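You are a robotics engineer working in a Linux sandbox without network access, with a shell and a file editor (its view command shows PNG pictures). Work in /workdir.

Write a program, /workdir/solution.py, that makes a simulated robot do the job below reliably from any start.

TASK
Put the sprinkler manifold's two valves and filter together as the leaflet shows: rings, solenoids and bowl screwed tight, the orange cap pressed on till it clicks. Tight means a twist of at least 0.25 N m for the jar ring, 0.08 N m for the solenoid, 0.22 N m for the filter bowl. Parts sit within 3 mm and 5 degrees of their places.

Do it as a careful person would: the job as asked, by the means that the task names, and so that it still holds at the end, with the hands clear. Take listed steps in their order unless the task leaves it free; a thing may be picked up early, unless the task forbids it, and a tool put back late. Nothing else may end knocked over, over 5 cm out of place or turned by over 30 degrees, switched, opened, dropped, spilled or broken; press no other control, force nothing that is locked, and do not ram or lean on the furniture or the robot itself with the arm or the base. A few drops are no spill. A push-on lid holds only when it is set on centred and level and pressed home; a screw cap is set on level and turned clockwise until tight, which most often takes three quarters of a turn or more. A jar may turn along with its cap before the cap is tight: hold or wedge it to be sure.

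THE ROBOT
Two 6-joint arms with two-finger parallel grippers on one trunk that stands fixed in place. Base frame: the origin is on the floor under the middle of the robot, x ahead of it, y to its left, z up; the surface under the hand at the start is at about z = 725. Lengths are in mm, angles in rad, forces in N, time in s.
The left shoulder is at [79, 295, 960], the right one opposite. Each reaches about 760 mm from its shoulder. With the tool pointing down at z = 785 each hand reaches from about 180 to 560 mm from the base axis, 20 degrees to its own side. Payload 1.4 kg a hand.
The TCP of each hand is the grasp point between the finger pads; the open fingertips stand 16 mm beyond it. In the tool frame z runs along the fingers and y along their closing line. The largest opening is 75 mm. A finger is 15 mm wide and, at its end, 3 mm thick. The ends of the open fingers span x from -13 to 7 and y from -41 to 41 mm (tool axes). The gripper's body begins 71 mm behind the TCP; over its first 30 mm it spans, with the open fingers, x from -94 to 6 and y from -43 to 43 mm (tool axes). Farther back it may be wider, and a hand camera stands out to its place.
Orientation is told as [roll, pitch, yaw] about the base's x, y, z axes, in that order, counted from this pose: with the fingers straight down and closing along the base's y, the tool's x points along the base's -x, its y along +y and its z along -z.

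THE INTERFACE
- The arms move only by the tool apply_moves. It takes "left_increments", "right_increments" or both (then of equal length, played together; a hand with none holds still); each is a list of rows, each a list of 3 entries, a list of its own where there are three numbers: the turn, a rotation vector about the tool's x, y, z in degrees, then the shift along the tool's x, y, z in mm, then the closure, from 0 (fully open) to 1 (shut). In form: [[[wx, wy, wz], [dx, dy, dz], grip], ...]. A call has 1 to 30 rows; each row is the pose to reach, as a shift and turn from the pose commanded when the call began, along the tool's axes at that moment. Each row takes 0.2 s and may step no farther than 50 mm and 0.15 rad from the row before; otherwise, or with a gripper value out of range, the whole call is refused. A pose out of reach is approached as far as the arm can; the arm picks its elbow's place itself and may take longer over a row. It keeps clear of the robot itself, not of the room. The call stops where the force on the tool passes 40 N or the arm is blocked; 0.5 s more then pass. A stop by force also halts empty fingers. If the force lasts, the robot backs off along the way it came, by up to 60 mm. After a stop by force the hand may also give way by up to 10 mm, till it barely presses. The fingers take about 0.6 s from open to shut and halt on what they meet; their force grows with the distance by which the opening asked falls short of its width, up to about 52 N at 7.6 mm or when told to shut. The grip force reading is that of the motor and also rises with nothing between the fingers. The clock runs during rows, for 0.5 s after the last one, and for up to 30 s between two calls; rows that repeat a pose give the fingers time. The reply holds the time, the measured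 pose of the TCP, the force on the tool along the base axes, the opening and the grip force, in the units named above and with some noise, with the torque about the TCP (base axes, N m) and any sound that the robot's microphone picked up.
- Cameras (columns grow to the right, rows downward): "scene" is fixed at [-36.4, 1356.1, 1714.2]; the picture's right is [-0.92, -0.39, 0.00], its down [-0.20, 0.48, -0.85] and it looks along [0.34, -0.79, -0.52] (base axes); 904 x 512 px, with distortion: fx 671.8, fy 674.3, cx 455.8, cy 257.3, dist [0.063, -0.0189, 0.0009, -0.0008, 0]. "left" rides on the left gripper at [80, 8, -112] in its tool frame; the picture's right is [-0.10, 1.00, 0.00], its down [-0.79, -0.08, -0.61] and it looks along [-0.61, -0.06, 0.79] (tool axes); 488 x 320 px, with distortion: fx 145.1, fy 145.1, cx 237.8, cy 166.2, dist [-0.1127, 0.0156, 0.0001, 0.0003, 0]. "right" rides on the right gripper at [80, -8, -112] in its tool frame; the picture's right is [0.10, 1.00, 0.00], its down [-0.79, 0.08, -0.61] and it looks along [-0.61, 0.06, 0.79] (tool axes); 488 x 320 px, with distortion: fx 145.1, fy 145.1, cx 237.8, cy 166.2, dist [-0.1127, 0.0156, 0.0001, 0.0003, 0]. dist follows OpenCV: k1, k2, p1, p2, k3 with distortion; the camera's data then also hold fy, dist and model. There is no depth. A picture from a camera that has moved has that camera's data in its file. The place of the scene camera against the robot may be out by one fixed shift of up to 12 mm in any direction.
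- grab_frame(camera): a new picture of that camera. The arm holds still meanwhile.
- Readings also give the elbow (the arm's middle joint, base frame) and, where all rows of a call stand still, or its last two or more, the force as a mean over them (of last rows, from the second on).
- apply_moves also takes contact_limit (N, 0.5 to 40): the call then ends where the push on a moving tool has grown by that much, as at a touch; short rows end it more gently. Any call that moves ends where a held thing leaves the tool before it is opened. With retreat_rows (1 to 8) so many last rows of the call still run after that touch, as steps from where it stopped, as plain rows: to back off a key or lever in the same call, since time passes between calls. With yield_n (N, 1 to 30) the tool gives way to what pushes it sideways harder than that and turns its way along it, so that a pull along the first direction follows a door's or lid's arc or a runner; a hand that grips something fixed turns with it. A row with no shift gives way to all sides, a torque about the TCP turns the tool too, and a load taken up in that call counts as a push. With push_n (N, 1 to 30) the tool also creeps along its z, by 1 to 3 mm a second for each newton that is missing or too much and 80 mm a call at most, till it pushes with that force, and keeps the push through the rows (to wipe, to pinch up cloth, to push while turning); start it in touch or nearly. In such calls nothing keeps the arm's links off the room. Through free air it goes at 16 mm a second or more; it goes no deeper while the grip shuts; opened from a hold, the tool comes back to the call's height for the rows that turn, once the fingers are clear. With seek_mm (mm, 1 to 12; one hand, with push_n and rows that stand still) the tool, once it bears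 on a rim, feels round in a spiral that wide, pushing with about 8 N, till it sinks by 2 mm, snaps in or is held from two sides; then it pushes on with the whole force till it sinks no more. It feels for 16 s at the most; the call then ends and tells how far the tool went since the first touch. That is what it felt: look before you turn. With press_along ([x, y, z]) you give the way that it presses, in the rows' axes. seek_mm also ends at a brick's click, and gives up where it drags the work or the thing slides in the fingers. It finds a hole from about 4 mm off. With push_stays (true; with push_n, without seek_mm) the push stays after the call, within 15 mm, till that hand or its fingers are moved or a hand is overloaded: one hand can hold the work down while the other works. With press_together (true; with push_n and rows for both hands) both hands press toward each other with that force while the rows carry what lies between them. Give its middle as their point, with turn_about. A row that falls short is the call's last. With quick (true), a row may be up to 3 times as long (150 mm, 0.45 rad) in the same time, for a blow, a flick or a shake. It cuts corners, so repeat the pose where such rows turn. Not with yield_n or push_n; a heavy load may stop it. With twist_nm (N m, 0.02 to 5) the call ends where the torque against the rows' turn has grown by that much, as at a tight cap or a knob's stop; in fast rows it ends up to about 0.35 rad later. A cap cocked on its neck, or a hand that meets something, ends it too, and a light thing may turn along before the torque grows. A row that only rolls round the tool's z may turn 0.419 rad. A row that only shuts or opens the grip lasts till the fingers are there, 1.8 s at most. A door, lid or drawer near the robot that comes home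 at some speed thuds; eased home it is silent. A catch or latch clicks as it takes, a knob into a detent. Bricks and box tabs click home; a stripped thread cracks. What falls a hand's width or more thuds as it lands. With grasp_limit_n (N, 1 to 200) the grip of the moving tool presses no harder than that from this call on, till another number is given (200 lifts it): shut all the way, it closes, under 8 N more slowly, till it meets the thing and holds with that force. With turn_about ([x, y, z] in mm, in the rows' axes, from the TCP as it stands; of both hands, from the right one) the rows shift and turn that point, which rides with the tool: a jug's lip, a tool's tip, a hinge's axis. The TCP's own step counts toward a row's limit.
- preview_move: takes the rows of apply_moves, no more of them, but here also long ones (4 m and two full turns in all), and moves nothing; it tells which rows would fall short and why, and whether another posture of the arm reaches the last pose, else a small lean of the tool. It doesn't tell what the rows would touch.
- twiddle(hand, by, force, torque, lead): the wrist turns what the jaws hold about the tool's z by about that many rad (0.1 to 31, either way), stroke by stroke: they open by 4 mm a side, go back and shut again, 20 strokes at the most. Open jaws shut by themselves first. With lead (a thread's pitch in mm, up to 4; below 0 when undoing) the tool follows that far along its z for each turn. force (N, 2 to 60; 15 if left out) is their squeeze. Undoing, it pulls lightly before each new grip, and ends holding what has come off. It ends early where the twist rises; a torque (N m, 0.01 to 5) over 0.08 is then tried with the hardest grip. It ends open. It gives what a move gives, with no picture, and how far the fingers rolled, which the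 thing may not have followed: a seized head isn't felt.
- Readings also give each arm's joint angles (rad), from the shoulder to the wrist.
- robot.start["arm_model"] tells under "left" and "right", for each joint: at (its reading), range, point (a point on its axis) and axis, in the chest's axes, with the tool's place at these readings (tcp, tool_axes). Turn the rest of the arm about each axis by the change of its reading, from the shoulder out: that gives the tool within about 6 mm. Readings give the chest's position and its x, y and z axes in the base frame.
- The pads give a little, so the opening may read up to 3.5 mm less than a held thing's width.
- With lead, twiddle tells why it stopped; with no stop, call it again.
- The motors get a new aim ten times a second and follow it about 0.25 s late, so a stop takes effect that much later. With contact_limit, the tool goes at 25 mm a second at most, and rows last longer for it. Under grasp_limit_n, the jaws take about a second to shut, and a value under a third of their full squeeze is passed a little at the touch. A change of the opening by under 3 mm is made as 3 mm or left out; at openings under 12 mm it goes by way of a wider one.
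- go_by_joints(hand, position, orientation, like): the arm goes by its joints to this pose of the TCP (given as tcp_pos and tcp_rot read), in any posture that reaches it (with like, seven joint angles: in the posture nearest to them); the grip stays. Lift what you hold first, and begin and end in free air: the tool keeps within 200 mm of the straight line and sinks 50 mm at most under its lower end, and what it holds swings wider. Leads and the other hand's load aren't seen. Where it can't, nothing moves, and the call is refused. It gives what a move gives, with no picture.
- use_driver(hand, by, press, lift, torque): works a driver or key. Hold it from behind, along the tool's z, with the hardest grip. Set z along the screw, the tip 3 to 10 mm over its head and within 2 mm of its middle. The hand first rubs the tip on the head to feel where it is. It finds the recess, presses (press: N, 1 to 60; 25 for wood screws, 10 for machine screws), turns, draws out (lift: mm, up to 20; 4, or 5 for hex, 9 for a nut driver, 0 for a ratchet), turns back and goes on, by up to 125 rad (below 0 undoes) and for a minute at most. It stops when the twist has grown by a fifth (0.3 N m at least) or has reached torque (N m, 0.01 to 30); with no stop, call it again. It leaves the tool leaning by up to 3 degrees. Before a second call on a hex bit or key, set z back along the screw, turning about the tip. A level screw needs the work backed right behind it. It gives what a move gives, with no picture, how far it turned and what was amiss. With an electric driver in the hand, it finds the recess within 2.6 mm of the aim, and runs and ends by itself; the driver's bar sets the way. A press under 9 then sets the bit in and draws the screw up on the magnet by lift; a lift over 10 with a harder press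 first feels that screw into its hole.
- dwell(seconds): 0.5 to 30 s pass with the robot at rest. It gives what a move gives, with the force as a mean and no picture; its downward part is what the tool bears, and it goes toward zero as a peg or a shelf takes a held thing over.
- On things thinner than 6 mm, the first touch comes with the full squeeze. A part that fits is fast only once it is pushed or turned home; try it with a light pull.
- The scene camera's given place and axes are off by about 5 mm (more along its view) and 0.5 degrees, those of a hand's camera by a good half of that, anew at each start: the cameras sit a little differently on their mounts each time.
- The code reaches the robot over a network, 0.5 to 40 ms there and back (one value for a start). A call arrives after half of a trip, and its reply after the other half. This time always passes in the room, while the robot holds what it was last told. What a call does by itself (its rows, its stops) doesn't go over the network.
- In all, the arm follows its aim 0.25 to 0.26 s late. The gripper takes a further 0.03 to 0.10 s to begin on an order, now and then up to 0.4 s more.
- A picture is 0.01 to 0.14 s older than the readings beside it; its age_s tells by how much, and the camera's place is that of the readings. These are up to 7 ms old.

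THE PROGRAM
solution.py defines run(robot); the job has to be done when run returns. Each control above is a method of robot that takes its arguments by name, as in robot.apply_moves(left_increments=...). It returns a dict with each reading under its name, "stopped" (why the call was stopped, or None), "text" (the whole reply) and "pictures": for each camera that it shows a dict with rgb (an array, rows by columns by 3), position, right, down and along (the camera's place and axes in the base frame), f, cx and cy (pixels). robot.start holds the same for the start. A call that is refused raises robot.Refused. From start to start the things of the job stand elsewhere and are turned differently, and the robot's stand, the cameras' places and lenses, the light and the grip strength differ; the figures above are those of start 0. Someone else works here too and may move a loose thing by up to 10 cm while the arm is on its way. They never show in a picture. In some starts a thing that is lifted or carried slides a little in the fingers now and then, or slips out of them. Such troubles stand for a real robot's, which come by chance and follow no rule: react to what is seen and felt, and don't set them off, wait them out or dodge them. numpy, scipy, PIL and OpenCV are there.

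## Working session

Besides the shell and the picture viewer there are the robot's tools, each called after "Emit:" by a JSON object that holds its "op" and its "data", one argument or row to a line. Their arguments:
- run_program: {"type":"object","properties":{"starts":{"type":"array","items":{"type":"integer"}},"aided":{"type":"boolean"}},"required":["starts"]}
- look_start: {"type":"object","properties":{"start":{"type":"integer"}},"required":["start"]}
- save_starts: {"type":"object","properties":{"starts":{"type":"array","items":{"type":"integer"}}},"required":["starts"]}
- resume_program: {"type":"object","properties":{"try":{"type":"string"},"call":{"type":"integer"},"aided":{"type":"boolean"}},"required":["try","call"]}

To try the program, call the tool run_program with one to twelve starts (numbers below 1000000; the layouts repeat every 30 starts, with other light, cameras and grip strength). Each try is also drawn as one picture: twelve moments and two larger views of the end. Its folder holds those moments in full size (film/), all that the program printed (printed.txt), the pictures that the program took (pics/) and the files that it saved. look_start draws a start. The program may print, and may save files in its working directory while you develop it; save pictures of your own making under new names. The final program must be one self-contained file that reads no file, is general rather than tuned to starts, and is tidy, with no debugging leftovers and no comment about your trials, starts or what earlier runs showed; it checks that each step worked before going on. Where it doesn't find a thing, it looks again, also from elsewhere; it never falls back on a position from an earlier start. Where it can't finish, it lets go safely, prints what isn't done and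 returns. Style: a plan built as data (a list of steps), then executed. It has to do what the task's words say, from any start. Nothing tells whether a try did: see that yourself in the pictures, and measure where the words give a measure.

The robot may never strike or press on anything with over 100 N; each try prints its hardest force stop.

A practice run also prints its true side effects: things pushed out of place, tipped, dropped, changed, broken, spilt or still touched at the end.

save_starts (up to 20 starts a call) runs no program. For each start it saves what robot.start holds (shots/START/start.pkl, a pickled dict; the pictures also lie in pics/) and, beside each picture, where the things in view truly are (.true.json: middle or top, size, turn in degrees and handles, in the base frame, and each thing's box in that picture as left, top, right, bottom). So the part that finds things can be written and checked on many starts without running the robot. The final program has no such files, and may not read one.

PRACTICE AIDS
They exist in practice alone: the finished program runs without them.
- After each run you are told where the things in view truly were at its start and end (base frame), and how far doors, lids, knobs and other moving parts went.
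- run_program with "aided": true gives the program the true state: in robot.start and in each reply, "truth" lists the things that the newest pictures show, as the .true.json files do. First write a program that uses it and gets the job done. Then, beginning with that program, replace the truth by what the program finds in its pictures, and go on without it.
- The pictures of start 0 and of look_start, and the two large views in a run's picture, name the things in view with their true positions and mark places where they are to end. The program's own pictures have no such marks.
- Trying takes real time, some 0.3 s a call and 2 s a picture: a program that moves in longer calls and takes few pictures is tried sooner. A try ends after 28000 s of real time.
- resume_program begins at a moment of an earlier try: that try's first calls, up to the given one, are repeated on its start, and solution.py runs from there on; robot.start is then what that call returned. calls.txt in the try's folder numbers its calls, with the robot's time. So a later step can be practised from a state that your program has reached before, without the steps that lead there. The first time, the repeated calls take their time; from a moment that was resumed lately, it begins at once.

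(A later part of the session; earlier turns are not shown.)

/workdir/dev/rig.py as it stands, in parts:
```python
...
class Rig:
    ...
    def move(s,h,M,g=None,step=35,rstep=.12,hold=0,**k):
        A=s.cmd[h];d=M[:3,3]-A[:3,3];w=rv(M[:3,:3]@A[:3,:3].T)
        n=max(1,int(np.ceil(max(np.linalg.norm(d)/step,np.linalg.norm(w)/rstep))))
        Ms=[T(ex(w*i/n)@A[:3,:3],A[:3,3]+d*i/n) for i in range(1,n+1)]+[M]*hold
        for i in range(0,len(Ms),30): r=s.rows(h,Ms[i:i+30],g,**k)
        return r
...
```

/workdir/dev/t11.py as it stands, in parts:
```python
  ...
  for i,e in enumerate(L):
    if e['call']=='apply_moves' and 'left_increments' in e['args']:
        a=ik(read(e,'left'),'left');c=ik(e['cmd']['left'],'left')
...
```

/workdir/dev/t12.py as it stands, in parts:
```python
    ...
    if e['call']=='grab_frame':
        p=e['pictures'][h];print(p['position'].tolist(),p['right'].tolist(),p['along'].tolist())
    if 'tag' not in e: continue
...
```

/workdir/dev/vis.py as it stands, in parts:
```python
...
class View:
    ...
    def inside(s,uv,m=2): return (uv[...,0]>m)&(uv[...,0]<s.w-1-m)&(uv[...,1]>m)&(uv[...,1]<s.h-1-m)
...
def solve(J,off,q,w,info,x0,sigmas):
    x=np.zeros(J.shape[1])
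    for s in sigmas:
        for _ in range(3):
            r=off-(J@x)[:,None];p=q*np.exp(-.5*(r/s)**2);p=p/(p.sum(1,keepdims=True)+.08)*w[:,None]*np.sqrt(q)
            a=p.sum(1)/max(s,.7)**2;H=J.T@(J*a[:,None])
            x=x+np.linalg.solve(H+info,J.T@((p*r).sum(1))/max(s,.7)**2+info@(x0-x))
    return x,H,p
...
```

```bash
mkdir -p /workdir/src && cd /workdir/src && cat > a_geometry.py <<'E'
"""Put the sprinkler manifold together: two valves and a filter, in the order of the leaflet.

The board and the manifold are the landmarks: every hand picture is fitted to their model, which
calibrates the soft arms as they work. All parts are bodies of revolution. Each is found in the
pictures, stood up or passed to the other hand by way of the bench where need be, set in its
place, screwed or pressed home, and looked at again.

Lengths are in mm and angles in rad; poses are 4 x 4 matrices in the frame of the bench.
"""
from dataclasses import dataclass, field
from itertools import product

import cv2
import numpy as np
from scipy.spatial.transform import Rotation


class Trouble(Exception):
    """A step has gone wrong; it may be tried again."""


# ---------------------------------------------------------------- geometry

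X, Y, Z = EYE = np.eye(3)
DEG = np.pi / 180


def norm(v):
    return np.linalg.norm(v, axis=-1)


def unit(v):
    return v / (norm(v)[..., None] + 1e-12)


def grid(*axes):
    """All combinations of the values, one array for each axis."""
    return [a.ravel() for a in np.meshgrid(*axes, indexing="ij")]


def turn(axis, angle):
    """Rotation matrices about one unit axis."""
    k, angle = np.cross(EYE, axis), np.asarray(angle)[..., None, None]
    return EYE + np.sin(angle) * k + (1 - np.cos(angle)) * (k @ k)


def rotvec(rotation):
    return Rotation.from_matrix(rotation).as_rotvec()


def frame(rotation=EYE, place=(0, 0, 0)):
    pose = np.zeros(np.broadcast_shapes(np.shape(rotation)[:-2], np.shape(place)[:-1]) + (4, 4))
    pose[..., :3, :3], pose[..., :3, 3], pose[..., 3, 3] = rotation, place, 1
    return pose


def shift(x=0, y=0, z=0):
    return frame(EYE, np.stack(np.broadcast_arrays(x, y, z), -1))


def moved(pose, offset):
    return frame(pose[..., :3, :3], pose[..., :3, 3] + offset)


def inverse(pose):
    back = np.swapaxes(pose[..., :3, :3], -1, -2)
    return frame(back, -(back @ pose[..., :3, 3:])[..., 0])


def carry(pose, points):
    """Points given in a frame, in the frame's parent; many poses take a list of points each."""
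    place = pose[:3, 3] if pose.ndim == 2 else pose[..., None, :3, 3]
    return np.asarray(points, float) @ np.swapaxes(pose[..., :3, :3], -1, -2) + place


def twist(x, centre=np.zeros(3)):
    """The motion that turns by x[:3] about the centre and shifts by x[3:]."""
    rotation = Rotation.from_rotvec(x[..., :3]).as_matrix()
    return frame(rotation, centre - rotation @ centre + x[..., 3:])


def untwist(motion, centre):
    return np.r_[rotvec(motion[:3, :3]), carry(motion, centre) - centre]


def along(axis, place=(0, 0, 0)):
    """Frames whose z is the axis."""
    heading = np.arctan2(axis[..., 1], axis[..., 0])
    return frame(turn(Z, heading) @ turn(Y, np.arccos(np.clip(axis[..., 2], -1, 1))), place)


def angle_between(a, b):
    return np.arccos(np.clip((a * b).sum(-1), -1, 1))


def spread(turns, shifts, axes=EYE):
    """The covariance of a twist, from its deviations about and along some axes."""
    sigma = np.r_[np.broadcast_to(turns, 3), np.broadcast_to(shifts, 3)]
    root = np.kron(np.eye(2), axes) * sigma
    return root @ root.T


def between(a, b, count):
    """Evenly spaced poses after a, up to b."""
    share = np.arange(1, count + 1)[:, None] / count
    return twist(share * untwist(b @ inverse(a), a[:3, 3]), a[:3, 3]) @ a
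E
cat > b_shapes.py <<'E'
# ---------------------------------------------------------------- shapes

class Lathe:
    """A body of revolution about z. Its profile runs anticlockwise through (r, z) or
    (r, z, colour); a colour holds from that corner on."""

    def __init__(self, profile, around=40, lengthwise=5):
        self.corners = np.array([p[:2] for p in profile], float)
        colours = []
        for corner in profile[:-1]:
            colours.append(corner[2] if len(corner) > 2 else colours[-1])
        self.colours = np.array(colours, float)
        self.around, self.lengthwise = around, lengthwise
        self.sides = np.diff(self.corners, axis=0)
        self.normals = unit(self.sides[:, ::-1] * [1, -1])
        r, z = self.corners.T
        self.middle = Z * (z.min() + z.max()) / 2
        self.radius = np.hypot(r, z - self.middle[2]).max()
        self.drums = np.array([(max(r[i:i + 2]), z[i], z[i + 1])
                               for i in np.flatnonzero(self.sides[:, 1] > 0)])

    def distance(self, points, drums=None):
        """How far points are from the solid outline; negative inside."""
        r, z = np.hypot(points[..., 0], points[..., 1]), points[..., 2]
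        least = np.inf
        for radius, low, high in self.drums if drums is None else drums:
            a, b = r - radius, np.maximum(low - z, z - high)
            outside = np.hypot(np.maximum(a, 0), np.maximum(b, 0))
            least = np.minimum(least, outside + np.minimum(np.maximum(a, b), 0))
        return least

    def cast(self, eye, rays):
        """Distance, colour and normal where rays meet the surface."""
        nr, nz = self.normals.T
        r0, z0 = self.corners[:-1].T
        k = nr * r0 + nz * (z0 - eye[2])
        a = np.outer(rays[:, 0] ** 2 + rays[:, 1] ** 2, nr ** 2) - np.outer(rays[:, 2] ** 2, nz ** 2)
        b = np.outer(rays[:, :2] @ eye[:2], nr ** 2) + np.outer(rays[:, 2], nz * k)
        root = np.sqrt(np.maximum(b * b - a * (nr ** 2 * (eye[:2] @ eye[:2]) - k * k), 0))
        t = np.stack([-b - root, -b + root], 1) / np.where(abs(a) < 1e-12, 1e-12, a)[:, None]
        x, y, z = (eye[i] + t * rays[:, i, None, None] for i in range(3))
        dr, dz = np.sqrt(x * x + y * y) - r0, z - z0
        share = (dr * self.sides[:, 0] + dz * self.sides[:, 1]) / norm(self.sides) ** 2
        on_side = (t > 0) & (share >= 0) & (share <= 1) & (abs(dr * nr + dz * nz) < .01)
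        t = np.where(on_side, t, np.inf).reshape(len(rays), -1)
        side, t = t.argmin(1) % len(nr), t.min(1)
        outward = unit(eye[:2] + rays[:, :2] * np.minimum(t, 1e4)[:, None])
        return t, self.colours[side], np.c_[outward * nr[side, None], nz[side]]

    def outline(self, eye):
        """Points, directions and lengths of the rims and of the flanks as seen from the eye."""
        rims = self.corners[self.corners[:, 0] > 0]
        r, z = np.repeat(rims, self.around, 0).T
        a = np.tile(np.arange(self.around) * 2 * np.pi / self.around, len(rims))
        pieces = [(np.c_[r * np.cos(a), r * np.sin(a), z], np.c_[-np.sin(a), np.cos(a), 0 * a],
                   r * 2 * np.pi / self.around)]
        n = self.lengthwise
        for corner, side, normal in zip(self.corners, self.sides, self.normals):
            if normal[0] > .05:
                reach = corner[0] + normal[1] / normal[0] * (corner[1] - eye[2])
                half = np.arccos(np.clip(reach / (norm(eye[:2]) + 1e-9), -1, 1))
                for a in np.arctan2(eye[1], eye[0]) + np.array([half, -half]):
                    plane = np.array([[np.cos(a), np.sin(a), 0], Z])
                    pieces.append(((corner + (np.arange(n)[:, None] + .5) / n * side) @ plane,
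                                   np.tile(unit(side) @ plane, (n, 1)), np.full(n, norm(side) / n)))
        return [np.concatenate(p) for p in zip(*pieces)]


class Box:
    """A block between two values of x, y and z; a slope (normal, offset) may cut a piece off."""

    def __init__(self, x, y, z, colour=(np.nan,) * 3, counts=(8, 8, 1), slopes=()):
        low, high = np.sort([x, y, z]).T.astype(float)
        self.middle, self.half, self.radius = (low + high) / 2, (high - low) / 2, norm(high - low) / 2
        self.colour, self.counts = np.array(colour, float), counts
        self.normals = np.vstack([EYE, -EYE] + [s[0] for s in slopes])
        self.offsets = np.r_[high, -low, [s[1] for s in slopes]]

    def distance(self, points):
        beyond = abs(points - self.middle) - self.half
        return norm(np.maximum(beyond, 0)) + np.minimum(beyond.max(-1), 0)

    def cast(self, eye, rays):
        rate = rays @ self.normals.T
        t = (self.offsets - self.normals @ eye) / np.where(abs(rate) < 1e-12, 1e-12, rate)
        entries = np.where(rate < 0, t, -np.inf)
        enter, leave = entries.max(1), np.where(rate >= 0, t, np.inf).min(1)
        return (np.where((enter < leave) & (enter > 0), enter, np.inf),
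                np.broadcast_to(self.colour, rays.shape), self.normals[entries.argmax(1)])

    def outline(self, eye):
        pieces = []
        for i, n in enumerate(self.counts):
            spans = [(-1, 1)] * 3
            spans[i] = (2 * np.arange(n) + 1) / n - 1
            pieces.append((self.middle + np.stack(grid(*spans), 1) * self.half,
                           np.tile(EYE[i], (4 * n, 1)), np.full(4 * n, 2 * self.half[i] / n)))
        return [np.concatenate(p) for p in zip(*pieces)]


def placed(pose, bodies):
    """A body is a pair of shape and pose."""
    return [(shape, pose @ own) for shape, own in bodies]


def cast(bodies, eye, rays):
    """Distance, shaded colour and number of the first body that each ray meets."""
    depth, colour = np.full(len(rays), np.inf), np.full(rays.shape, np.nan)
    owner = np.full(len(rays), -1)
    for i, (shape, pose) in enumerate(bodies):
        middle = carry(pose, shape.middle) - eye
        ahead = rays @ middle
        near = np.flatnonzero((middle @ middle - ahead ** 2 < shape.radius ** 2)
                              & (ahead - shape.radius < depth) & (ahead + shape.radius > 0))
        if len(near):
            t, paint, normal = shape.cast((eye - pose[:3, 3]) @ pose[:3, :3], rays[near] @ pose[:3, :3])
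            hit = t < depth[near]
            near = near[hit]
            depth[near], owner[near] = t[hit], i
            colour[near] = paint[hit] * (.78 + .22 * normal[hit] @ pose[2, :3])[:, None]
    return depth, colour, owner


def gaps(bodies, points, radii, far=30):
    """The room between each ball and the bodies, told up to far."""
    flat = points.reshape(-1, 3)
    radii = np.broadcast_to(radii, points.shape[:-1]).ravel()
    room = np.full(len(flat), float(far))
    low, high = flat.min(0) - radii.max() - far, flat.max(0) + radii.max() + far
    squares = (flat * flat).sum(1)
    for shape, pose in bodies:
        middle = carry(pose, shape.middle)
        if norm(middle - np.clip(middle, low, high)) < shape.radius:
            near = np.flatnonzero(squares - 2 * flat @ middle + middle @ middle
                                  < (shape.radius + radii + far) ** 2)
            local = (flat[near] - pose[:3, 3]) @ pose[:3, :3]
            room[near] = np.minimum(room[near], shape.distance(local) - radii[near])
    return room.reshape(points.shape[:-1])
E
cat > c_model.py <<'E'
# ---------------------------------------------------------------- the bench and the parts

WOOD, CLOTH, PLATE, CLEAT = (185, 150, 100), (105, 125, 102), (62, 66, 76), (160, 112, 68)
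HOUSING, PIPE, LABEL, PEG = (42, 46, 42), (205, 203, 198), (175, 170, 160), (150, 112, 70)
RED, WHITE, GREY, GREEN = (165, 52, 42), (200, 200, 195), (105, 108, 112), (42, 100, 55)
BLACK, YELLOW, MESH, ORANGE = (36, 36, 36), (200, 165, 25), (105, 95, 78), (205, 95, 25)
BLUE, STEEL, HOLE, RUST = (40, 75, 145), (165, 165, 162), (14, 14, 14), (110, 45, 5)
SHADE, MIRROR = (50, 52, 55), (np.nan,) * 3

# The board's frame has its origin in the middle of its top; the manifold's frame is the same
# when it stands midway between its cleats.
BOARD_TOP, BOARD_HALF, BOARD_THICK = 737, (140, 325), 12
PORTS = {"middle valve": (40, 0), "right valve": (40, -86), "filter": (40, 86)}
PEGS = [(-92, 128, 4.7, 6.2), (-92, 80, 4.7, 6.2), (-92, -87.8, 4.1, 13.5),
        (-92, -149.8, 4.1, 13.5), (-8, -286.2, 9.1, 9)]
GASKET_STAND = (-8, -212, 8)


def board_bodies():
    (x, y), here = BOARD_HALF, frame()
    bodies = [(Box((-x, x), (-y, y), (-BOARD_THICK, 0), WOOD, (40, 90, 1)), here),
              (Box((-23.8, -13), (-30, 30), (0, 5.8), CLEAT, (4, 14, 2)), here)]
    bodies += [(Box((15.3, 75.3), (123 * s, 133.8 * s), (0, 5.8), CLEAT, (14, 4, 2)), here)
               for s in (1, -1)]
    bodies += [(Lathe([(r, 0, PEG), (r, h), (0, h)], 12, 2), shift(x, y)) for x, y, r, h in PEGS]
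    socket = Lathe([(8.3, 0, PEG), (8.3, 8.3), (4.1, 8.3, (50, 35, 20)), (4.1, 0), (0, 0)], 16, 2)
    stand = Lathe([(22.5, 0, PEG), (22.5, 8), (19.8, 8), (19.8, 12, CLEAT), (0, 12)], 24, 1)
    return bodies + [(socket, shift(-92, 22)), (socket, shift(-92, -26)),
                     (stand, shift(*GASKET_STAND[:2]))]


def manifold_bodies():
    valve = Lathe([(24.8, 5, HOUSING), (24.8, 50), (21.4, 50), (21.4, 43), (15.4, 43, HOLE),
                   (15.4, 30), (8.8, 30), (8.8, 34.8, (130, 130, 128)), (4.6, 34.8, HOLE), (0, 34.8)])
    head = Lathe([(20.1, 5, HOUSING), (20.1, 33), (24.4, 33), (24.4, 37), (20.1, 37), (20.1, 50),
                  (13.1, 50, HOLE), (13.1, 20), (0, 20)])
    outlet = Lathe([(0, 0, HOUSING), (14, 0), (14, 11), (12.5, 11), (12.5, 75)], 24)
    pipe = [(0, -109, PIPE), (16, -109)]
    for start in (-64.4, 21.6):
        pipe += [(16, start), (12.6, start), (12.6, start + 42.8), (16, start + 42.8)]
    pipe = Lathe(pipe + [(16, 107.7), (0, 107.7)], 20, 8)
    bodies = [(Box((-12, 102), (-122, 122), (0, 5), PLATE, (25, 50, 1)), frame()),
              (pipe, frame(turn(X, -90 * DEG), (86.3, 0, 21)))]
    for name, (x, y) in PORTS.items():
        bodies += [(head if name == "filter" else valve, shift(x, y)),
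                   (outlet, frame(turn(Y, 90 * DEG), (-9.7, y, 21))),
                   (Box((-6.6, 2.2), (y - 35.2, y - 16.6), (5, 5.2), LABEL, (4, 6, 1)), frame())]
    return bodies


BOARD, MANIFOLD = board_bodies(), manifold_bodies()
TABLE = [(Box((-330, 330), (-600, 600), (-60, -BOARD_THICK), CLOTH), frame())]
# Room that is left to the leaflet behind the board and to the tray and the cloths beside it.
SURROUNDINGS = [(Box((0, 30), (-185, 260), (0, 320)), frame(turn(Y, 15 * DEG), (148, 0, -12))),
                (Box((-200, 200), (345, 650), (-12, 35)), frame()),
                (Box((-200, 300), (-650, -370), (-12, 20)), frame())]


@dataclass(eq=False)
class Kind:
    """A kind of part. Its frame has the origin at its foot and z along its axis."""
    name: str
    count: int
    shape: Lathe
    bands: tuple                # where it may be held: (radius, from z, to z)
    squeeze: float              # N
    reversible: bool = False    # both ends are alike

    @property
    def length(self):
        return 2 * self.shape.middle[2]

    @property
    def radius(self):
        return self.shape.corners[:, 0].max()


DIAPHRAGM = Kind("diaphragm", 2, Lathe([
    (0, 0, WHITE), (9, 0), (9, 8, RED), (20.9, 8), (20.9, 11), (9.6, 11, WHITE), (9.6, 19.3),
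    (4.55, 19.3), (4.55, 26), (0, 26)]), ((9.6, 11, 19.3),), 20)
SPRING = Kind("spring", 2, Lathe([
    (5.3, 0, STEEL), (6.8, 0), (6.8, 18), (5.3, 18), (5.3, 0)], 24), ((6.8, 0, 18),), 8, True)
BONNET = Kind("bonnet", 2, Lathe([
    (0, 20, SHADE), (13, 20), (13, 0, GREY), (20.9, 0), (20.9, 6), (16.3, 6), (16.3, 28.3),
    (12.4, 28.3), (12.4, 46), (8.2, 46, SHADE), (8.2, 37, HOLE), (0, 37)]),
    ((16.3, 6, 28.3), (12.4, 28.3, 46)), 25)
RING = Kind("jar ring", 2, Lathe([
    (25.3, 0, GREEN), (29.4, 0), (29.4, 17.5), (16.9, 17.5), (16.9, 15, (20, 45, 25)), (25.3, 15),
    (25.3, 0)]), ((29.4, 0, 17.5),), 25)
PLUNGER = Kind("plunger", 2, Lathe([
    (0, 0, STEEL), (3, 0), (4, 1, MIRROR), (4, 29, STEEL), (3, 30), (0, 30)], 16),
    ((4, 1, 29),), 15, True)
SOLENOID = Kind("solenoid", 2, Lathe([
    (0, 6, HOLE), (4.4, 6), (4.4, 0, BLACK), (7.4, 0), (7.4, 8.5), (12.55, 8.5),
    (12.55, 20.4, YELLOW), (12.55, 37, BLACK), (12.55, 46), (0, 46)], 32), ((12.55, 8.5, 46),), 25)
GASKET = Kind("gasket", 1, Lathe([
    (20.5, 0, BLUE), (25.1, 0), (25.1, 3.8), (20.5, 3.8), (20.5, 0)]), ((25.1, 0, 3.8),), 4, True)
SCREEN = Kind("filter screen", 1, Lathe([
    (9.9, 0, YELLOW), (12.65, 0), (12.65, 7), (12.3, 7, MESH), (12.3, 63, YELLOW), (12.65, 63),
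    (12.65, 70), (9.9, 70, SHADE), (9.9, 0)], 32, 8), ((12.65, 0, 70),), 10, True)
BOWL = Kind("filter bowl", 1, Lathe([
    (0, 70, HOLE), (16, 70), (16, 15), (21, 15), (21, 0, BLACK), (24.1, 0), (24.1, 17.8), (18.9, 17.8),
    (18.9, 78), (15, 80), (7.5, 80), (7.5, 91), (0, 91)], 40, 8), ((18.9, 17.8, 78),), 35)
CAP = Kind("orange cap", 1, Lathe([
    (0, 12, RUST), (7.8, 12), (7.8, 0, ORANGE), (11.8, 0), (11.8, 15), (0, 15)], 32),
    ((11.8, 0, 15),), 25)
KINDS = [DIAPHRAGM, SPRING, BONNET, RING, PLUNGER, SOLENOID, GASKET, SCREEN, BOWL, CAP]


@dataclass(eq=False)
class Part:
    kind: Kind
    pose: np.ndarray            # on the bench, or in the manifold's frame once it is fitted
    port: str = None            # where it is fitted
    views: list = field(default_factory=list)   # pictures of it where it lies now

    @property
    def middle(self):
        return carry(self.pose, self.kind.shape.middle)

    @property
    def axis(self):
        return self.pose[:3, 2]
E
cat > d_vision.py <<'E'
# ---------------------------------------------------------------- pictures and edges

class View:
    """A picture with its lens and the pose of its camera."""

    def __init__(self, picture):
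        self.image = picture["rgb"].astype(np.float32)
        self.size = np.array(self.image.shape[1::-1])
        self.focal = np.array([picture["f"], picture.get("fy", picture["f"])])
        self.centre = np.array([picture["cx"], picture["cy"]])
        self.distortion = np.array(picture.get("dist", np.zeros(5)), float)
        u, _, v = np.linalg.svd(np.array([picture[k] for k in ("right", "down", "along")]).T)
        self.pose = frame(u @ v, picture["position"])
        self.hands = []         # the bodies of the robot that may be in the way
        self.colours = None     # see colour_evidence

    @property
    def eye(self):
        return self.pose[:3, 3]

    def project(self, points):
        local = (points - self.eye) @ self.pose[:3, :3]
        x = local[..., :2] / np.maximum(local[..., 2:], 1e-3)
        in_range = (abs(x) < .75 * self.size / self.focal).all(-1, keepdims=True)
        k1, k2, p1, p2, k3 = self.distortion
        rr = (x * x).sum(-1, keepdims=True)
        x = x * (1 + rr * (k1 + rr * (k2 + rr * k3)) + 2 * (x @ [[p2], [p1]])) + rr * [p2, p1]
        return np.where(in_range, x * self.focal + self.centre, -999.)

    def rays(self, pixels):
        x = ((pixels - self.centre) / self.focal).reshape(-1, 1, 2)
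        x = cv2.undistortPointsIter(x, EYE, self.distortion, None, None, (1, 20, 0))[:, 0]
        return unit(np.c_[x, np.ones(len(x))]) @ self.pose[:3, :3].T

    def shows(self, pixels, border=2):
        return ((pixels > border) & (pixels < self.size - 1 - border)).all(-1)

    def sample(self, pixels, image=None):
        image = self.image if image is None else image
        count = pixels.size // 2
        rows = np.resize(pixels.astype(np.float32), (-(-count // 1024), 1024, 2))
        values = cv2.remap(image, rows, None, cv2.INTER_LINEAR, borderMode=cv2.BORDER_REPLICATE)
        return values.reshape((-1,) + image.shape[2:])[:count].reshape(pixels.shape[:-1] + image.shape[2:])

    def pixels(self, step):
        return np.stack(grid(*(np.arange(step // 2, n, step, dtype=float) for n in self.size)), 1)

    def balance(self, bodies):
        """Take out the colour cast: the board, the first of the bodies, is to look like wood."""
        pixels = self.pixels(8)
        colours = self.sample(pixels)[cast(bodies + self.hands, self.eye, self.rays(pixels))[2] == 0]
        colours = colours[colours[:, 0] > 1.2 * colours[:, 2]]
        if len(colours) > 20:
            self.image = self.image * (WOOD / np.median(colours, 0)).astype(np.float32)


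class Edges:
    """Points of a model's outline, each with the places across it where the picture has an edge."""
    STEP = .5

    def __init__(self, view, points, directions, lengths, reach, colours):
        """colours are those expected on the two sides, NaN where they aren't known."""
        self.view, self.points = view, points
        self.pixels, tangents, scale = self.project(view, points, directions)
        self.normals = tangents[:, ::-1] * [1, -1]
        self.weights = np.minimum(lengths * scale, 6) / 3
        half = int(reach / self.STEP)
        steps = np.arange(-half - 4, half + 5)[:, None] * self.STEP
        line = self.pixels[:, None] + steps * self.normals[:, None]
        aside = (np.clip(self.weights, .3, 1.5)[:, None] * tangents)[:, None]
        seen = (view.sample(line) + view.sample(line + aside) + view.sample(line - aside)) / 3
        change, expected = seen[:, 6:-2] - seen[:, 2:-6], colours[1] - colours[0]
        known = ~np.isnan(expected[:, :1])
        size = norm(change)
        agreeing = np.where(known, (change * unit(np.nan_to_num(expected))[:, None]).sum(2), size)
        strength = np.maximum(agreeing, 0) ** 2 / (size + 1e-6)
        ratio = np.log((np.stack([seen[:, :-8], seen[:, 8:]]) + 12) / (colours[:, :, None] + 12))
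        light = ratio.mean(-1, keepdims=True)
        unlike = np.nan_to_num((light[..., 0] / .55) ** 2 + (norm(ratio - light) / .25) ** 2).sum(0)
        a, b, c = strength[:, :-2], strength[:, 1:-1], strength[:, 2:]
        faint = 6 + .15 * np.where(known, norm(expected)[:, None], 40)
        quality = np.where((b >= a) & (b > c), b * b / (b * b + faint ** 2) / (1 + unlike[:, 1:-1] / 2), 0)
        best = np.argsort(-quality, axis=1)[:, :4]
        fine = np.clip((a - c) / 2 / np.minimum(a - 2 * b + c, -1e-6), -.5, .5)
        self.offsets = (best + 1 - half + np.take_along_axis(fine, best, 1)) * self.STEP
        self.quality = np.take_along_axis(quality, best, 1)

    @staticmethod
    def project(view, points, directions):
        pixels = view.project(points)
        step = (view.project(points + .1 * directions) - pixels) * 10
        return pixels, unit(step), norm(step)

    def slopes(self, centre):
        """How far each point moves across its edge as the model twists about the centre."""
        push = np.stack([((self.view.project(self.points + .1 * axis) - self.pixels) * self.normals).sum(1)
                         for axis in EYE], 1) * 10
        return np.c_[np.cross(self.points - centre, push), push]


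def find_edges(view, bodies, others, reach):
    """Look for the visible outline of the bodies, up to reach pixels from where it should be."""
    pieces = []
    for i, (shape, pose) in enumerate(bodies):
        points, directions, lengths = shape.outline(carry(inverse(pose), view.eye))
        pieces.append((carry(pose, points), directions @ pose[:3, :3].T, lengths, np.full(len(points), i)))
    points, directions, lengths, owners = (np.concatenate(p) for p in zip(*pieces))
    pixels, tangents, scale = Edges.project(view, points, directions)
    everything, distance = bodies + others + view.hands, norm(points - view.eye)
    keep = np.flatnonzero(view.shows(pixels, 4) & (lengths * scale > .25))
    keep = keep[cast(everything, view.eye, unit(points[keep] - view.eye))[0] > distance[keep] - 1.5]
    if len(keep) < 3:
        return None
    across = .8 * tangents[keep, ::-1] * [1, -1]
    depth, colours, seen = cast(everything, view.eye, view.rays(np.r_[pixels[keep] - across, pixels[keep] + across]))
    depth, colours, seen = depth.reshape(2, -1), colours.reshape(2, -1, 3), seen.reshape(2, -1)
    hidden = ((seen >= len(bodies)) & (depth < distance[keep] - 3)).any(0)
    useful = (seen == owners[keep]).any(0) & ~hidden & ~(norm(colours[1] - colours[0]) < 12)
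    if useful.sum() < 3:
        return None
    keep = keep[useful]
    edges = Edges(view, points[keep], directions[keep], lengths[keep], reach, colours[:, useful])
    edges.owners = owners[keep]
    return edges


def fit_edges(edge_sets, slopes, prior, covariance, reach):
    """The motion that best lays the outlines on their edges, the pictures' information about it
    and the share of the outline that found an edge."""
    offsets, quality, weights = (np.concatenate([getattr(e, name) for e in edge_sets])
                                 for name in ("offsets", "quality", "weights"))
    stiffness, x = np.linalg.inv(covariance), np.zeros(len(prior))
    for width in np.repeat(np.geomspace(reach / 2, .7, 5), 3):
        miss = offsets - (slopes @ x)[:, None]
        belief = quality * np.exp(-.5 * (miss / width) ** 2)
        belief *= weights[:, None] * np.sqrt(quality) / (belief.sum(1, keepdims=True) + .08)
        information = slopes.T @ (slopes * belief.sum(1)[:, None]) / width ** 2
        pull = slopes.T @ (belief * miss).sum(1) / width ** 2 + stiffness @ (prior - x)
        x = x + np.linalg.solve(information + stiffness, pull)
    return x, information, belief.sum() / weights.sum()


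def fit_bodies(views, bodies, others, centre, covariance, reaches=(5, 3)):
    """The motion about the centre that lays the bodies on their edges in the views."""
    motion, information, share = frame(), np.zeros((6, 6)), 0.
    for reach in reaches:
        found = [e for e in (find_edges(v, placed(motion, bodies), others, reach) for v in views) if e]
        if not found:
            break
        middle = carry(motion, centre)
        x, information, share = fit_edges(found, np.vstack([e.slopes(middle) for e in found]),
                                          untwist(inverse(motion), middle), covariance, reach)
        motion = twist(x, middle) @ motion
    return motion, information, share
E
cat > e_arm.py <<'E'
# ---------------------------------------------------------------- the arms

SIDES = {"left": 1, "right": -1}
FINGERS_DOWN = np.diag([-1., 1, -1])
# Each joint: where it sits on the link before, its axis and its angle at a reading of zero.
LINKS = [((0, 0, 0), Z, 0), ((20, 0, 0), Y, 0), ((0, 0, 264), Y, -np.pi / 2),
         ((245, 0, 60), Y, -np.pi / 2), ((0, 0, -74), X, 0), ((0, 0, 0), Z, 0)]
FLANGE = frame(FINGERS_DOWN, (-44, 0, -166.3))
MASSES = [(1, (0, 0, 132), 1.4), (2, (120, 0, 50), 1.), (3, (20, 0, -50), .45),
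          (4, (0, 0, -30), .4), (5, (-5, 0, -80), .7)]
LOWEST = np.array([-2.5, -1.535, .55, -1.535, -1.535, -2.059])
HIGHEST = np.array([2.5, 2.059, 3.054, 1.535, 1.535, 2.059])
FULL_OPENING = 75
# A finger along the tool's z: (z, its edge toward -x, its thickness). Its other edge is at x = 6.5.
FINGER = np.array([(-58, -75, 22.6), (-48, -65, 22.6), (-32, -48.5, 15.1), (-12, -30, 6.5),
                   (2, -16.5, 3.9), (16, -6, 2)])
# The fingers' and the motor's outline as the hand's camera sees it: (x, y from the pad, z).
FINGER_OUTLINE = [[(-52.7, 2.5, -36.2), (-34.1, 1.2, -16.2), (-17.8, -.1, .8), (-5.3, -.4, 12.8)],
                  [(7, 1.8, 13.3), (6.9, 3.9, 1.8), (6.7, 6.5, -12.2), (6.5, 15.1, -32.2),
                   (6.5, 22.6, -50.2), (7.9, 22.6, -62.2)]]
MOTOR_OUTLINE = [(-43.4, 28.9, -97.2), (-39.9, 27.9, -132.2)]
FINGER_SHAPES = [Box((-75, 7), (0, 24 * s), (-60, 15), BLACK, slopes=[((-.72, 0, .69), 15.5), ((0, .95 * s, .3), 7)])
                 for s in (1, -1)]
PALM = [(Box((-94, 8), (-48, 48), (-90, -58), BLACK), frame()),
        (Lathe([(0, -270, BLACK), (31, -270), (31, -84), (0, -84)]), shift(-44)),
        (Box((0, 106), (-24, 24), (-160, -118), BLACK), frame())]


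def link_frames(angles, shoulder):
    """The frames of the six links and of the tool."""
    frames = [shoulder]
    for i, (place, axis, zero) in enumerate(LINKS):
        frames.append(frames[-1] @ frame(turn(axis, angles[..., i] + zero), place))
    return frames[1:] + [frames[-1] @ FLANGE]


def joint_angles(tool, shoulder):
    """The angles that put the tool at a pose; NaN out of reach."""
    wrist = inverse(shoulder) @ tool @ inverse(FLANGE)
    x, y, z = np.moveaxis(wrist[..., :3, 3], -1, 0)
    swing = np.arctan2(y, x)
    rest = turn(Z, -swing) @ wrist[..., :3, :3]
    pitch = np.arctan2(rest[..., 0, 2], rest[..., 2, 2])
    out, up = np.hypot(x, y) - 20 + 74 * np.sin(pitch), z + 74 * np.cos(pitch)
    upper, lower = 264, np.hypot(245, 60)
    cosine = (out ** 2 + up ** 2 - upper ** 2 - lower ** 2) / (2 * upper * lower)
    bend = np.where(abs(cosine) < 1, np.arccos(np.clip(cosine, -1, 1)), np.nan)
    lift = np.arctan2(out, up) - np.arctan2(lower * np.sin(bend), upper + lower * cosine)
    elbow = bend + np.arctan2(60, 245)
    return np.stack([swing, lift, elbow, (pitch - lift - elbow + 2 * np.pi) % (2 * np.pi) - np.pi,
                     np.arcsin(np.clip(-rest[..., 1, 2], -1, 1)),
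                     np.arctan2(rest[..., 1, 0], rest[..., 1, 1])], -1)


def gravity_torques(angles):
    frames = link_frames(np.nan_to_num(angles), frame())
    torques = np.zeros(np.shape(angles))
    for link, place, mass in MASSES:
        centre = (frames[link] @ np.r_[place, 1])[..., :3]
        for j in range(1, link + 1):
            lever, axis = centre - frames[j][..., :3, 3], frames[j][..., :3, :3] @ LINKS[j][1]
            torques[..., j] += 9.81e-3 * mass * (lever[..., 0] * axis[..., 1] - lever[..., 1] * axis[..., 0])
    return torques


def slack(angles):
    """The least distance of the joints from their limits; -1 out of reach."""
    return np.nan_to_num(np.minimum(angles - LOWEST, HIGHEST - angles).min(-1), nan=-1)


def tool_pose(place, heading=0., tilt=0.):
    """The fingers point down, then are tilted up toward the heading."""
    return frame(turn(Z, heading) @ turn(Y, -np.asarray(tilt)) @ FINGERS_DOWN, place)


def finger_balls(opening):
    """Balls (x, y, z, radius) that stand for the two fingers."""
    balls = []
    for z in (14.8, 10, 4, -3, -11, -20, -30, -41, -52):
        edge, thick = (np.interp(z, FINGER[:, 0], FINGER[:, i]) for i in (1, 2))
        radius = min(thick / 2, 4)
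        count = int((6.5 - edge) / (radius + 5)) + 2
        for x, y in product(np.linspace(edge + radius, 6.5 - radius, count), {radius, thick - radius}):
            balls += [(x, s * (opening / 2 + y), z, radius) for s in (1, -1)]
    return np.array(balls)


def hand_balls(opening):
    """Balls for the fingers, the palm, the motor, the camera and its bracket."""
    palm = np.stack(grid(np.linspace(-86, -2, 7), np.linspace(-40, 40, 6), (-76, -95), [9]), 1)
    motor = np.stack(grid([-44], [0], (-115, -140, -166), [36]), 1)
    camera = np.stack(grid((76, 88, 100), (-18, -6, 6, 18), (-110, -122, -134), [6]), 1)
    bracket = np.stack(grid((0, 20, 40, 60), [0], [-135], [17]), 1)
    return np.vstack([finger_balls(opening), palm, motor, camera, bracket])


class Calibration:
    """Where a hand's camera truly is, given the joints' readings: a Kalman filter over the errors
    of the shoulder's place, of the joints' zeros, their sag and their play, and of the camera's seat."""
    BASE, ZERO, SAG, PLAY, SEAT = (slice(i, i + 6) for i in range(0, 30, 6))
    PLAY_SIZE = .07 * DEG

    def __init__(self, shoulder, mount):
        self.shoulder, self.mount = shoulder, mount
        self.sigma = np.r_[[.8 * DEG] * 3, 18, 18, 5, [1.7 * DEG] * 6, np.array([.01, .3, .3, .6, .6, .6]) * DEG,
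                           [self.PLAY_SIZE] * 6, [.4 * DEG] * 3, 2, 2, 3.5]
        self.state, self.covariance = np.zeros(30), np.diag(self.sigma ** 2)

    def ends(self, state):
        return self.shoulder @ twist(state[..., self.BASE]), twist(state[..., self.SEAT]) @ self.mount

    def bent(self, angles, state):
        angles = angles + state[..., self.ZERO] + state[..., self.PLAY]
        return angles + state[..., self.SAG] * gravity_torques(angles)

    def camera(self, angles, state=None):
        state = self.state if state is None else state
        shoulder, seat = self.ends(state)
        return link_frames(self.bent(angles, state), shoulder)[-1] @ seat

    def angles(self, camera):
        """The readings at which the camera is at a pose."""
        shoulder, seat = self.ends(self.state)
        true = joint_angles(camera @ inverse(seat), shoulder)
        return true - self.state[self.ZERO] - self.state[self.PLAY] - self.state[self.SAG] * gravity_torques(true)

    def travel(self, change):
        """What was known of the joints' play fades as they move."""
        kept = np.ones(30)
        kept[self.PLAY] = np.exp(-abs(change) / .05 - norm(change) / .5)
        self.state *= kept
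        self.covariance = self.covariance * np.outer(kept, kept) + np.diag((1 - kept ** 2) * self.sigma ** 2)

    def slopes(self, angles):
        """How the camera twists about its own place with each error."""
        here, steps = self.camera(angles), self.sigma * 1e-3
        there = self.camera(angles, self.state + np.diag(steps))
        return np.c_[rotvec(there[:, :3, :3] @ here[:3, :3].T), there[:, :3, 3] - here[:3, 3]].T / steps

    def doubt(self, angles):
        slopes = self.slopes(angles)
        return slopes @ self.covariance @ slopes.T

    def learn(self, angles, camera, noise):
        before = self.state
        for _ in range(3):
            here, slopes = self.camera(angles), self.slopes(angles)
            gain = self.covariance @ slopes.T @ np.linalg.inv(slopes @ self.covariance @ slopes.T + noise)
            miss = untwist(camera @ inverse(here), here[:3, 3]) + slopes @ (self.state - before)
            self.state = before + gain @ miss
        covariance = self.covariance - gain @ slopes @ self.covariance
        self.covariance = (covariance + covariance.T) / 2


class Arm:
    """One arm, moved in true poses of its tool."""

    def __init__(self, robot, hand):
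        self.robot, self.hand, self.side = robot, hand, SIDES[hand]
        self.shoulder = shift(*np.add(robot.start["chest position"], (60, 300 * self.side, 0)))
        self.reply = robot.start
        self.command = self.reading
        self.readings = joint_angles(self.reading, self.shoulder)
        self.mount = inverse(self.reading) @ View(robot.start["pictures"][hand]).pose
        self.calibration = Calibration(self.shoulder, self.mount)
        self.closure, self.adrift = 0., True
        self.part = self.hold = None    # the held part and its pose in the tool's frame

    def __getitem__(self, name):
        return self.reply[f"{self.hand}_{name}"]

    @property
    def reading(self):
        return frame(Rotation.from_euler("xyz", self["tcp_rot"]).as_matrix() @ FINGERS_DOWN, self["tcp_pos"])

    @property
    def pose(self):
        return self.tool_at(self.readings)

    @property
    def aim(self):
        return self.tool_at(joint_angles(self.command, self.shoulder))

    def tool_at(self, angles):
        return self.calibration.camera(angles) @ inverse(self.mount)

    def angles_for(self, tool):
        return self.calibration.angles(tool @ self.mount)

    def bodies(self, tool):
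        half = self["opening"] / 2
        return placed(tool, PALM + [(shape, shift(y=s * half)) for shape, s in zip(FINGER_SHAPES, (1, -1))])

    def link_balls(self, angles):
        """Centres of balls of about 40 mm radius along the arm, from the elbow to the wrist."""
        frames = link_frames(angles, self.shoulder)
        return np.concatenate([carry(frames[2], [(x, 0, 55) for x in range(0, 250, 49)]),
                               carry(frames[3], [(20, 0, -40), (40, 0, -74)])], -2)

    def take_in(self, reply):
        self.reply = reply
        angles = joint_angles(self.reading, self.shoulder)
        self.calibration.travel(angles - self.readings)
        self.readings = angles

    def go_by_joints(self, command):
        """The only move that sets the commanded pose outright."""
        orientation = Rotation.from_matrix(command[:3, :3] @ FINGERS_DOWN).as_euler("xyz")
        self.take_in(self.robot.go_by_joints(hand=self.hand, position=command[:3, 3].tolist(),
                                             orientation=orientation.tolist()))
        self.command, self.adrift = command, False

    def play(self, commands, **options):
        """Run through poses as the robot reads them; tell whether the arm got to the end."""
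        for first in range(0, len(commands), 30):
            steps = inverse(self.command) @ commands[first:first + 30]
            rows = [[(rotvec(s[:3, :3]) / DEG).tolist(), s[:3, 3].tolist(), self.closure] for s in steps]
            self.take_in(self.robot.apply_moves(**{self.hand + "_increments": rows}, **options))
            self.command = self.command @ steps[-1]
            if self.reply["stopped"]:
                note("stopped", self.hand, self.reply["stopped"])  #dbg
                self.command, self.adrift = self.reading, True
                return False
        return True

    def follow(self, path, pace=30, **options):
        """Run along a list of joint readings, at most pace mm a row, starting and ending gently."""
        path = np.vstack([joint_angles(self.command, self.shoulder), path])
        if slack(path[1:]).min() < -.03 or np.isnan(path).any():
            raise Trouble("a move is out of reach")
        share = np.linspace(0, len(path) - 1, 12 * len(path))
        path = np.stack([np.interp(share, np.arange(len(path)), a) for a in path.T], 1)
        poses = link_frames(path, self.shoulder)[-1]
        turns = norm(rotvec(poses[1:, :3, :3] @ np.swapaxes(poses[:-1, :3, :3], 1, 2)))
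        rows = np.r_[0, np.cumsum(np.maximum(norm(np.diff(poses[:, :3, 3], axis=0)) / pace, turns / .11) + 1e-6)]
        speeds = np.ones(int(rows[-1]) + 2)
        speeds[[0, -1]] = .5
        marks = np.cumsum(speeds) / speeds.sum() * rows[-1]
        angles = np.stack([np.interp(marks, rows, a) for a in path.T], 1)
        return self.play(link_frames(angles, self.shoulder)[-1], **options)

    def through(self, tools, **options):
        """Run through true poses, one a row."""
        angles = self.angles_for(np.asarray(tools))
        if slack(angles).min() < -.03:
            raise Trouble("a move is out of reach")
        return self.play(link_frames(angles, self.shoulder)[-1], **options)

    def straight(self, tool, pace=10, **options):
        start = self.aim
        count = int(norm(tool[:3, 3] - start[:3, 3]) / 10) + 2
        return self.follow(self.angles_for(between(start, tool, count)), pace, **options)

    def set_opening(self, opening):
        self.closure = float(np.clip(1 - opening / FULL_OPENING, 0, 1))
        self.play(np.array([self.command]))

    def squeeze(self, force):
        self.closure = 1.
        self.play(np.array([self.command] * 8), grasp_limit_n=force)

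    def find_fingers(self, views):
        """Measure the camera's place on the hand by the outline of the open fingers."""
        lines = [np.add(line, (0, FULL_OPENING / 2, 0)) for line in FINGER_OUTLINE] + [np.array(MOTOR_OUTLINE)]
        share = np.linspace(.12, .88, 7)[:, None]
        sides = [(a * [1, s, 1], b * [1, s, 1])[::s] for line in lines for a, b in zip(line, line[1:]) for s in (1, -1)]
        points = np.vstack([a + share * (b - a) for a, b in sides])
        directions = np.repeat([unit(b - a) for a, b in sides], len(share), 0)
        colours = np.repeat([[(28, 28, 28)], [(110, 110, 100)]], len(points), 1).astype(float)
        motion = frame()
        for reach in (8, 5, 3):
            found = [Edges(v, carry(v.pose @ inverse(self.mount) @ motion, points),
                           directions @ (v.pose @ inverse(self.mount))[:3, :3].T,
                           np.full(len(points), 3.), reach, colours) for v in views]
            slopes = np.vstack([e.slopes(e.view.eye) @ np.kron(np.eye(2), e.view.pose[:3, :3]) for e in found])
            in_camera = inverse(self.mount) @ motion @ self.mount
            x, _, share_found = fit_edges(found, slopes, untwist(inverse(in_camera), np.zeros(3)),
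                                          spread(.3 * DEG, 2.5) * len(views) ** -1, reach)
            motion = self.mount @ twist(x) @ in_camera @ inverse(self.mount)
        note("fingers", self.hand, untwist(motion, np.zeros(3)) * ([57] * 3 + [1] * 3), share_found)  #dbg
        self.mount = inverse(motion) @ self.mount
E
```

```text
(no output)
```

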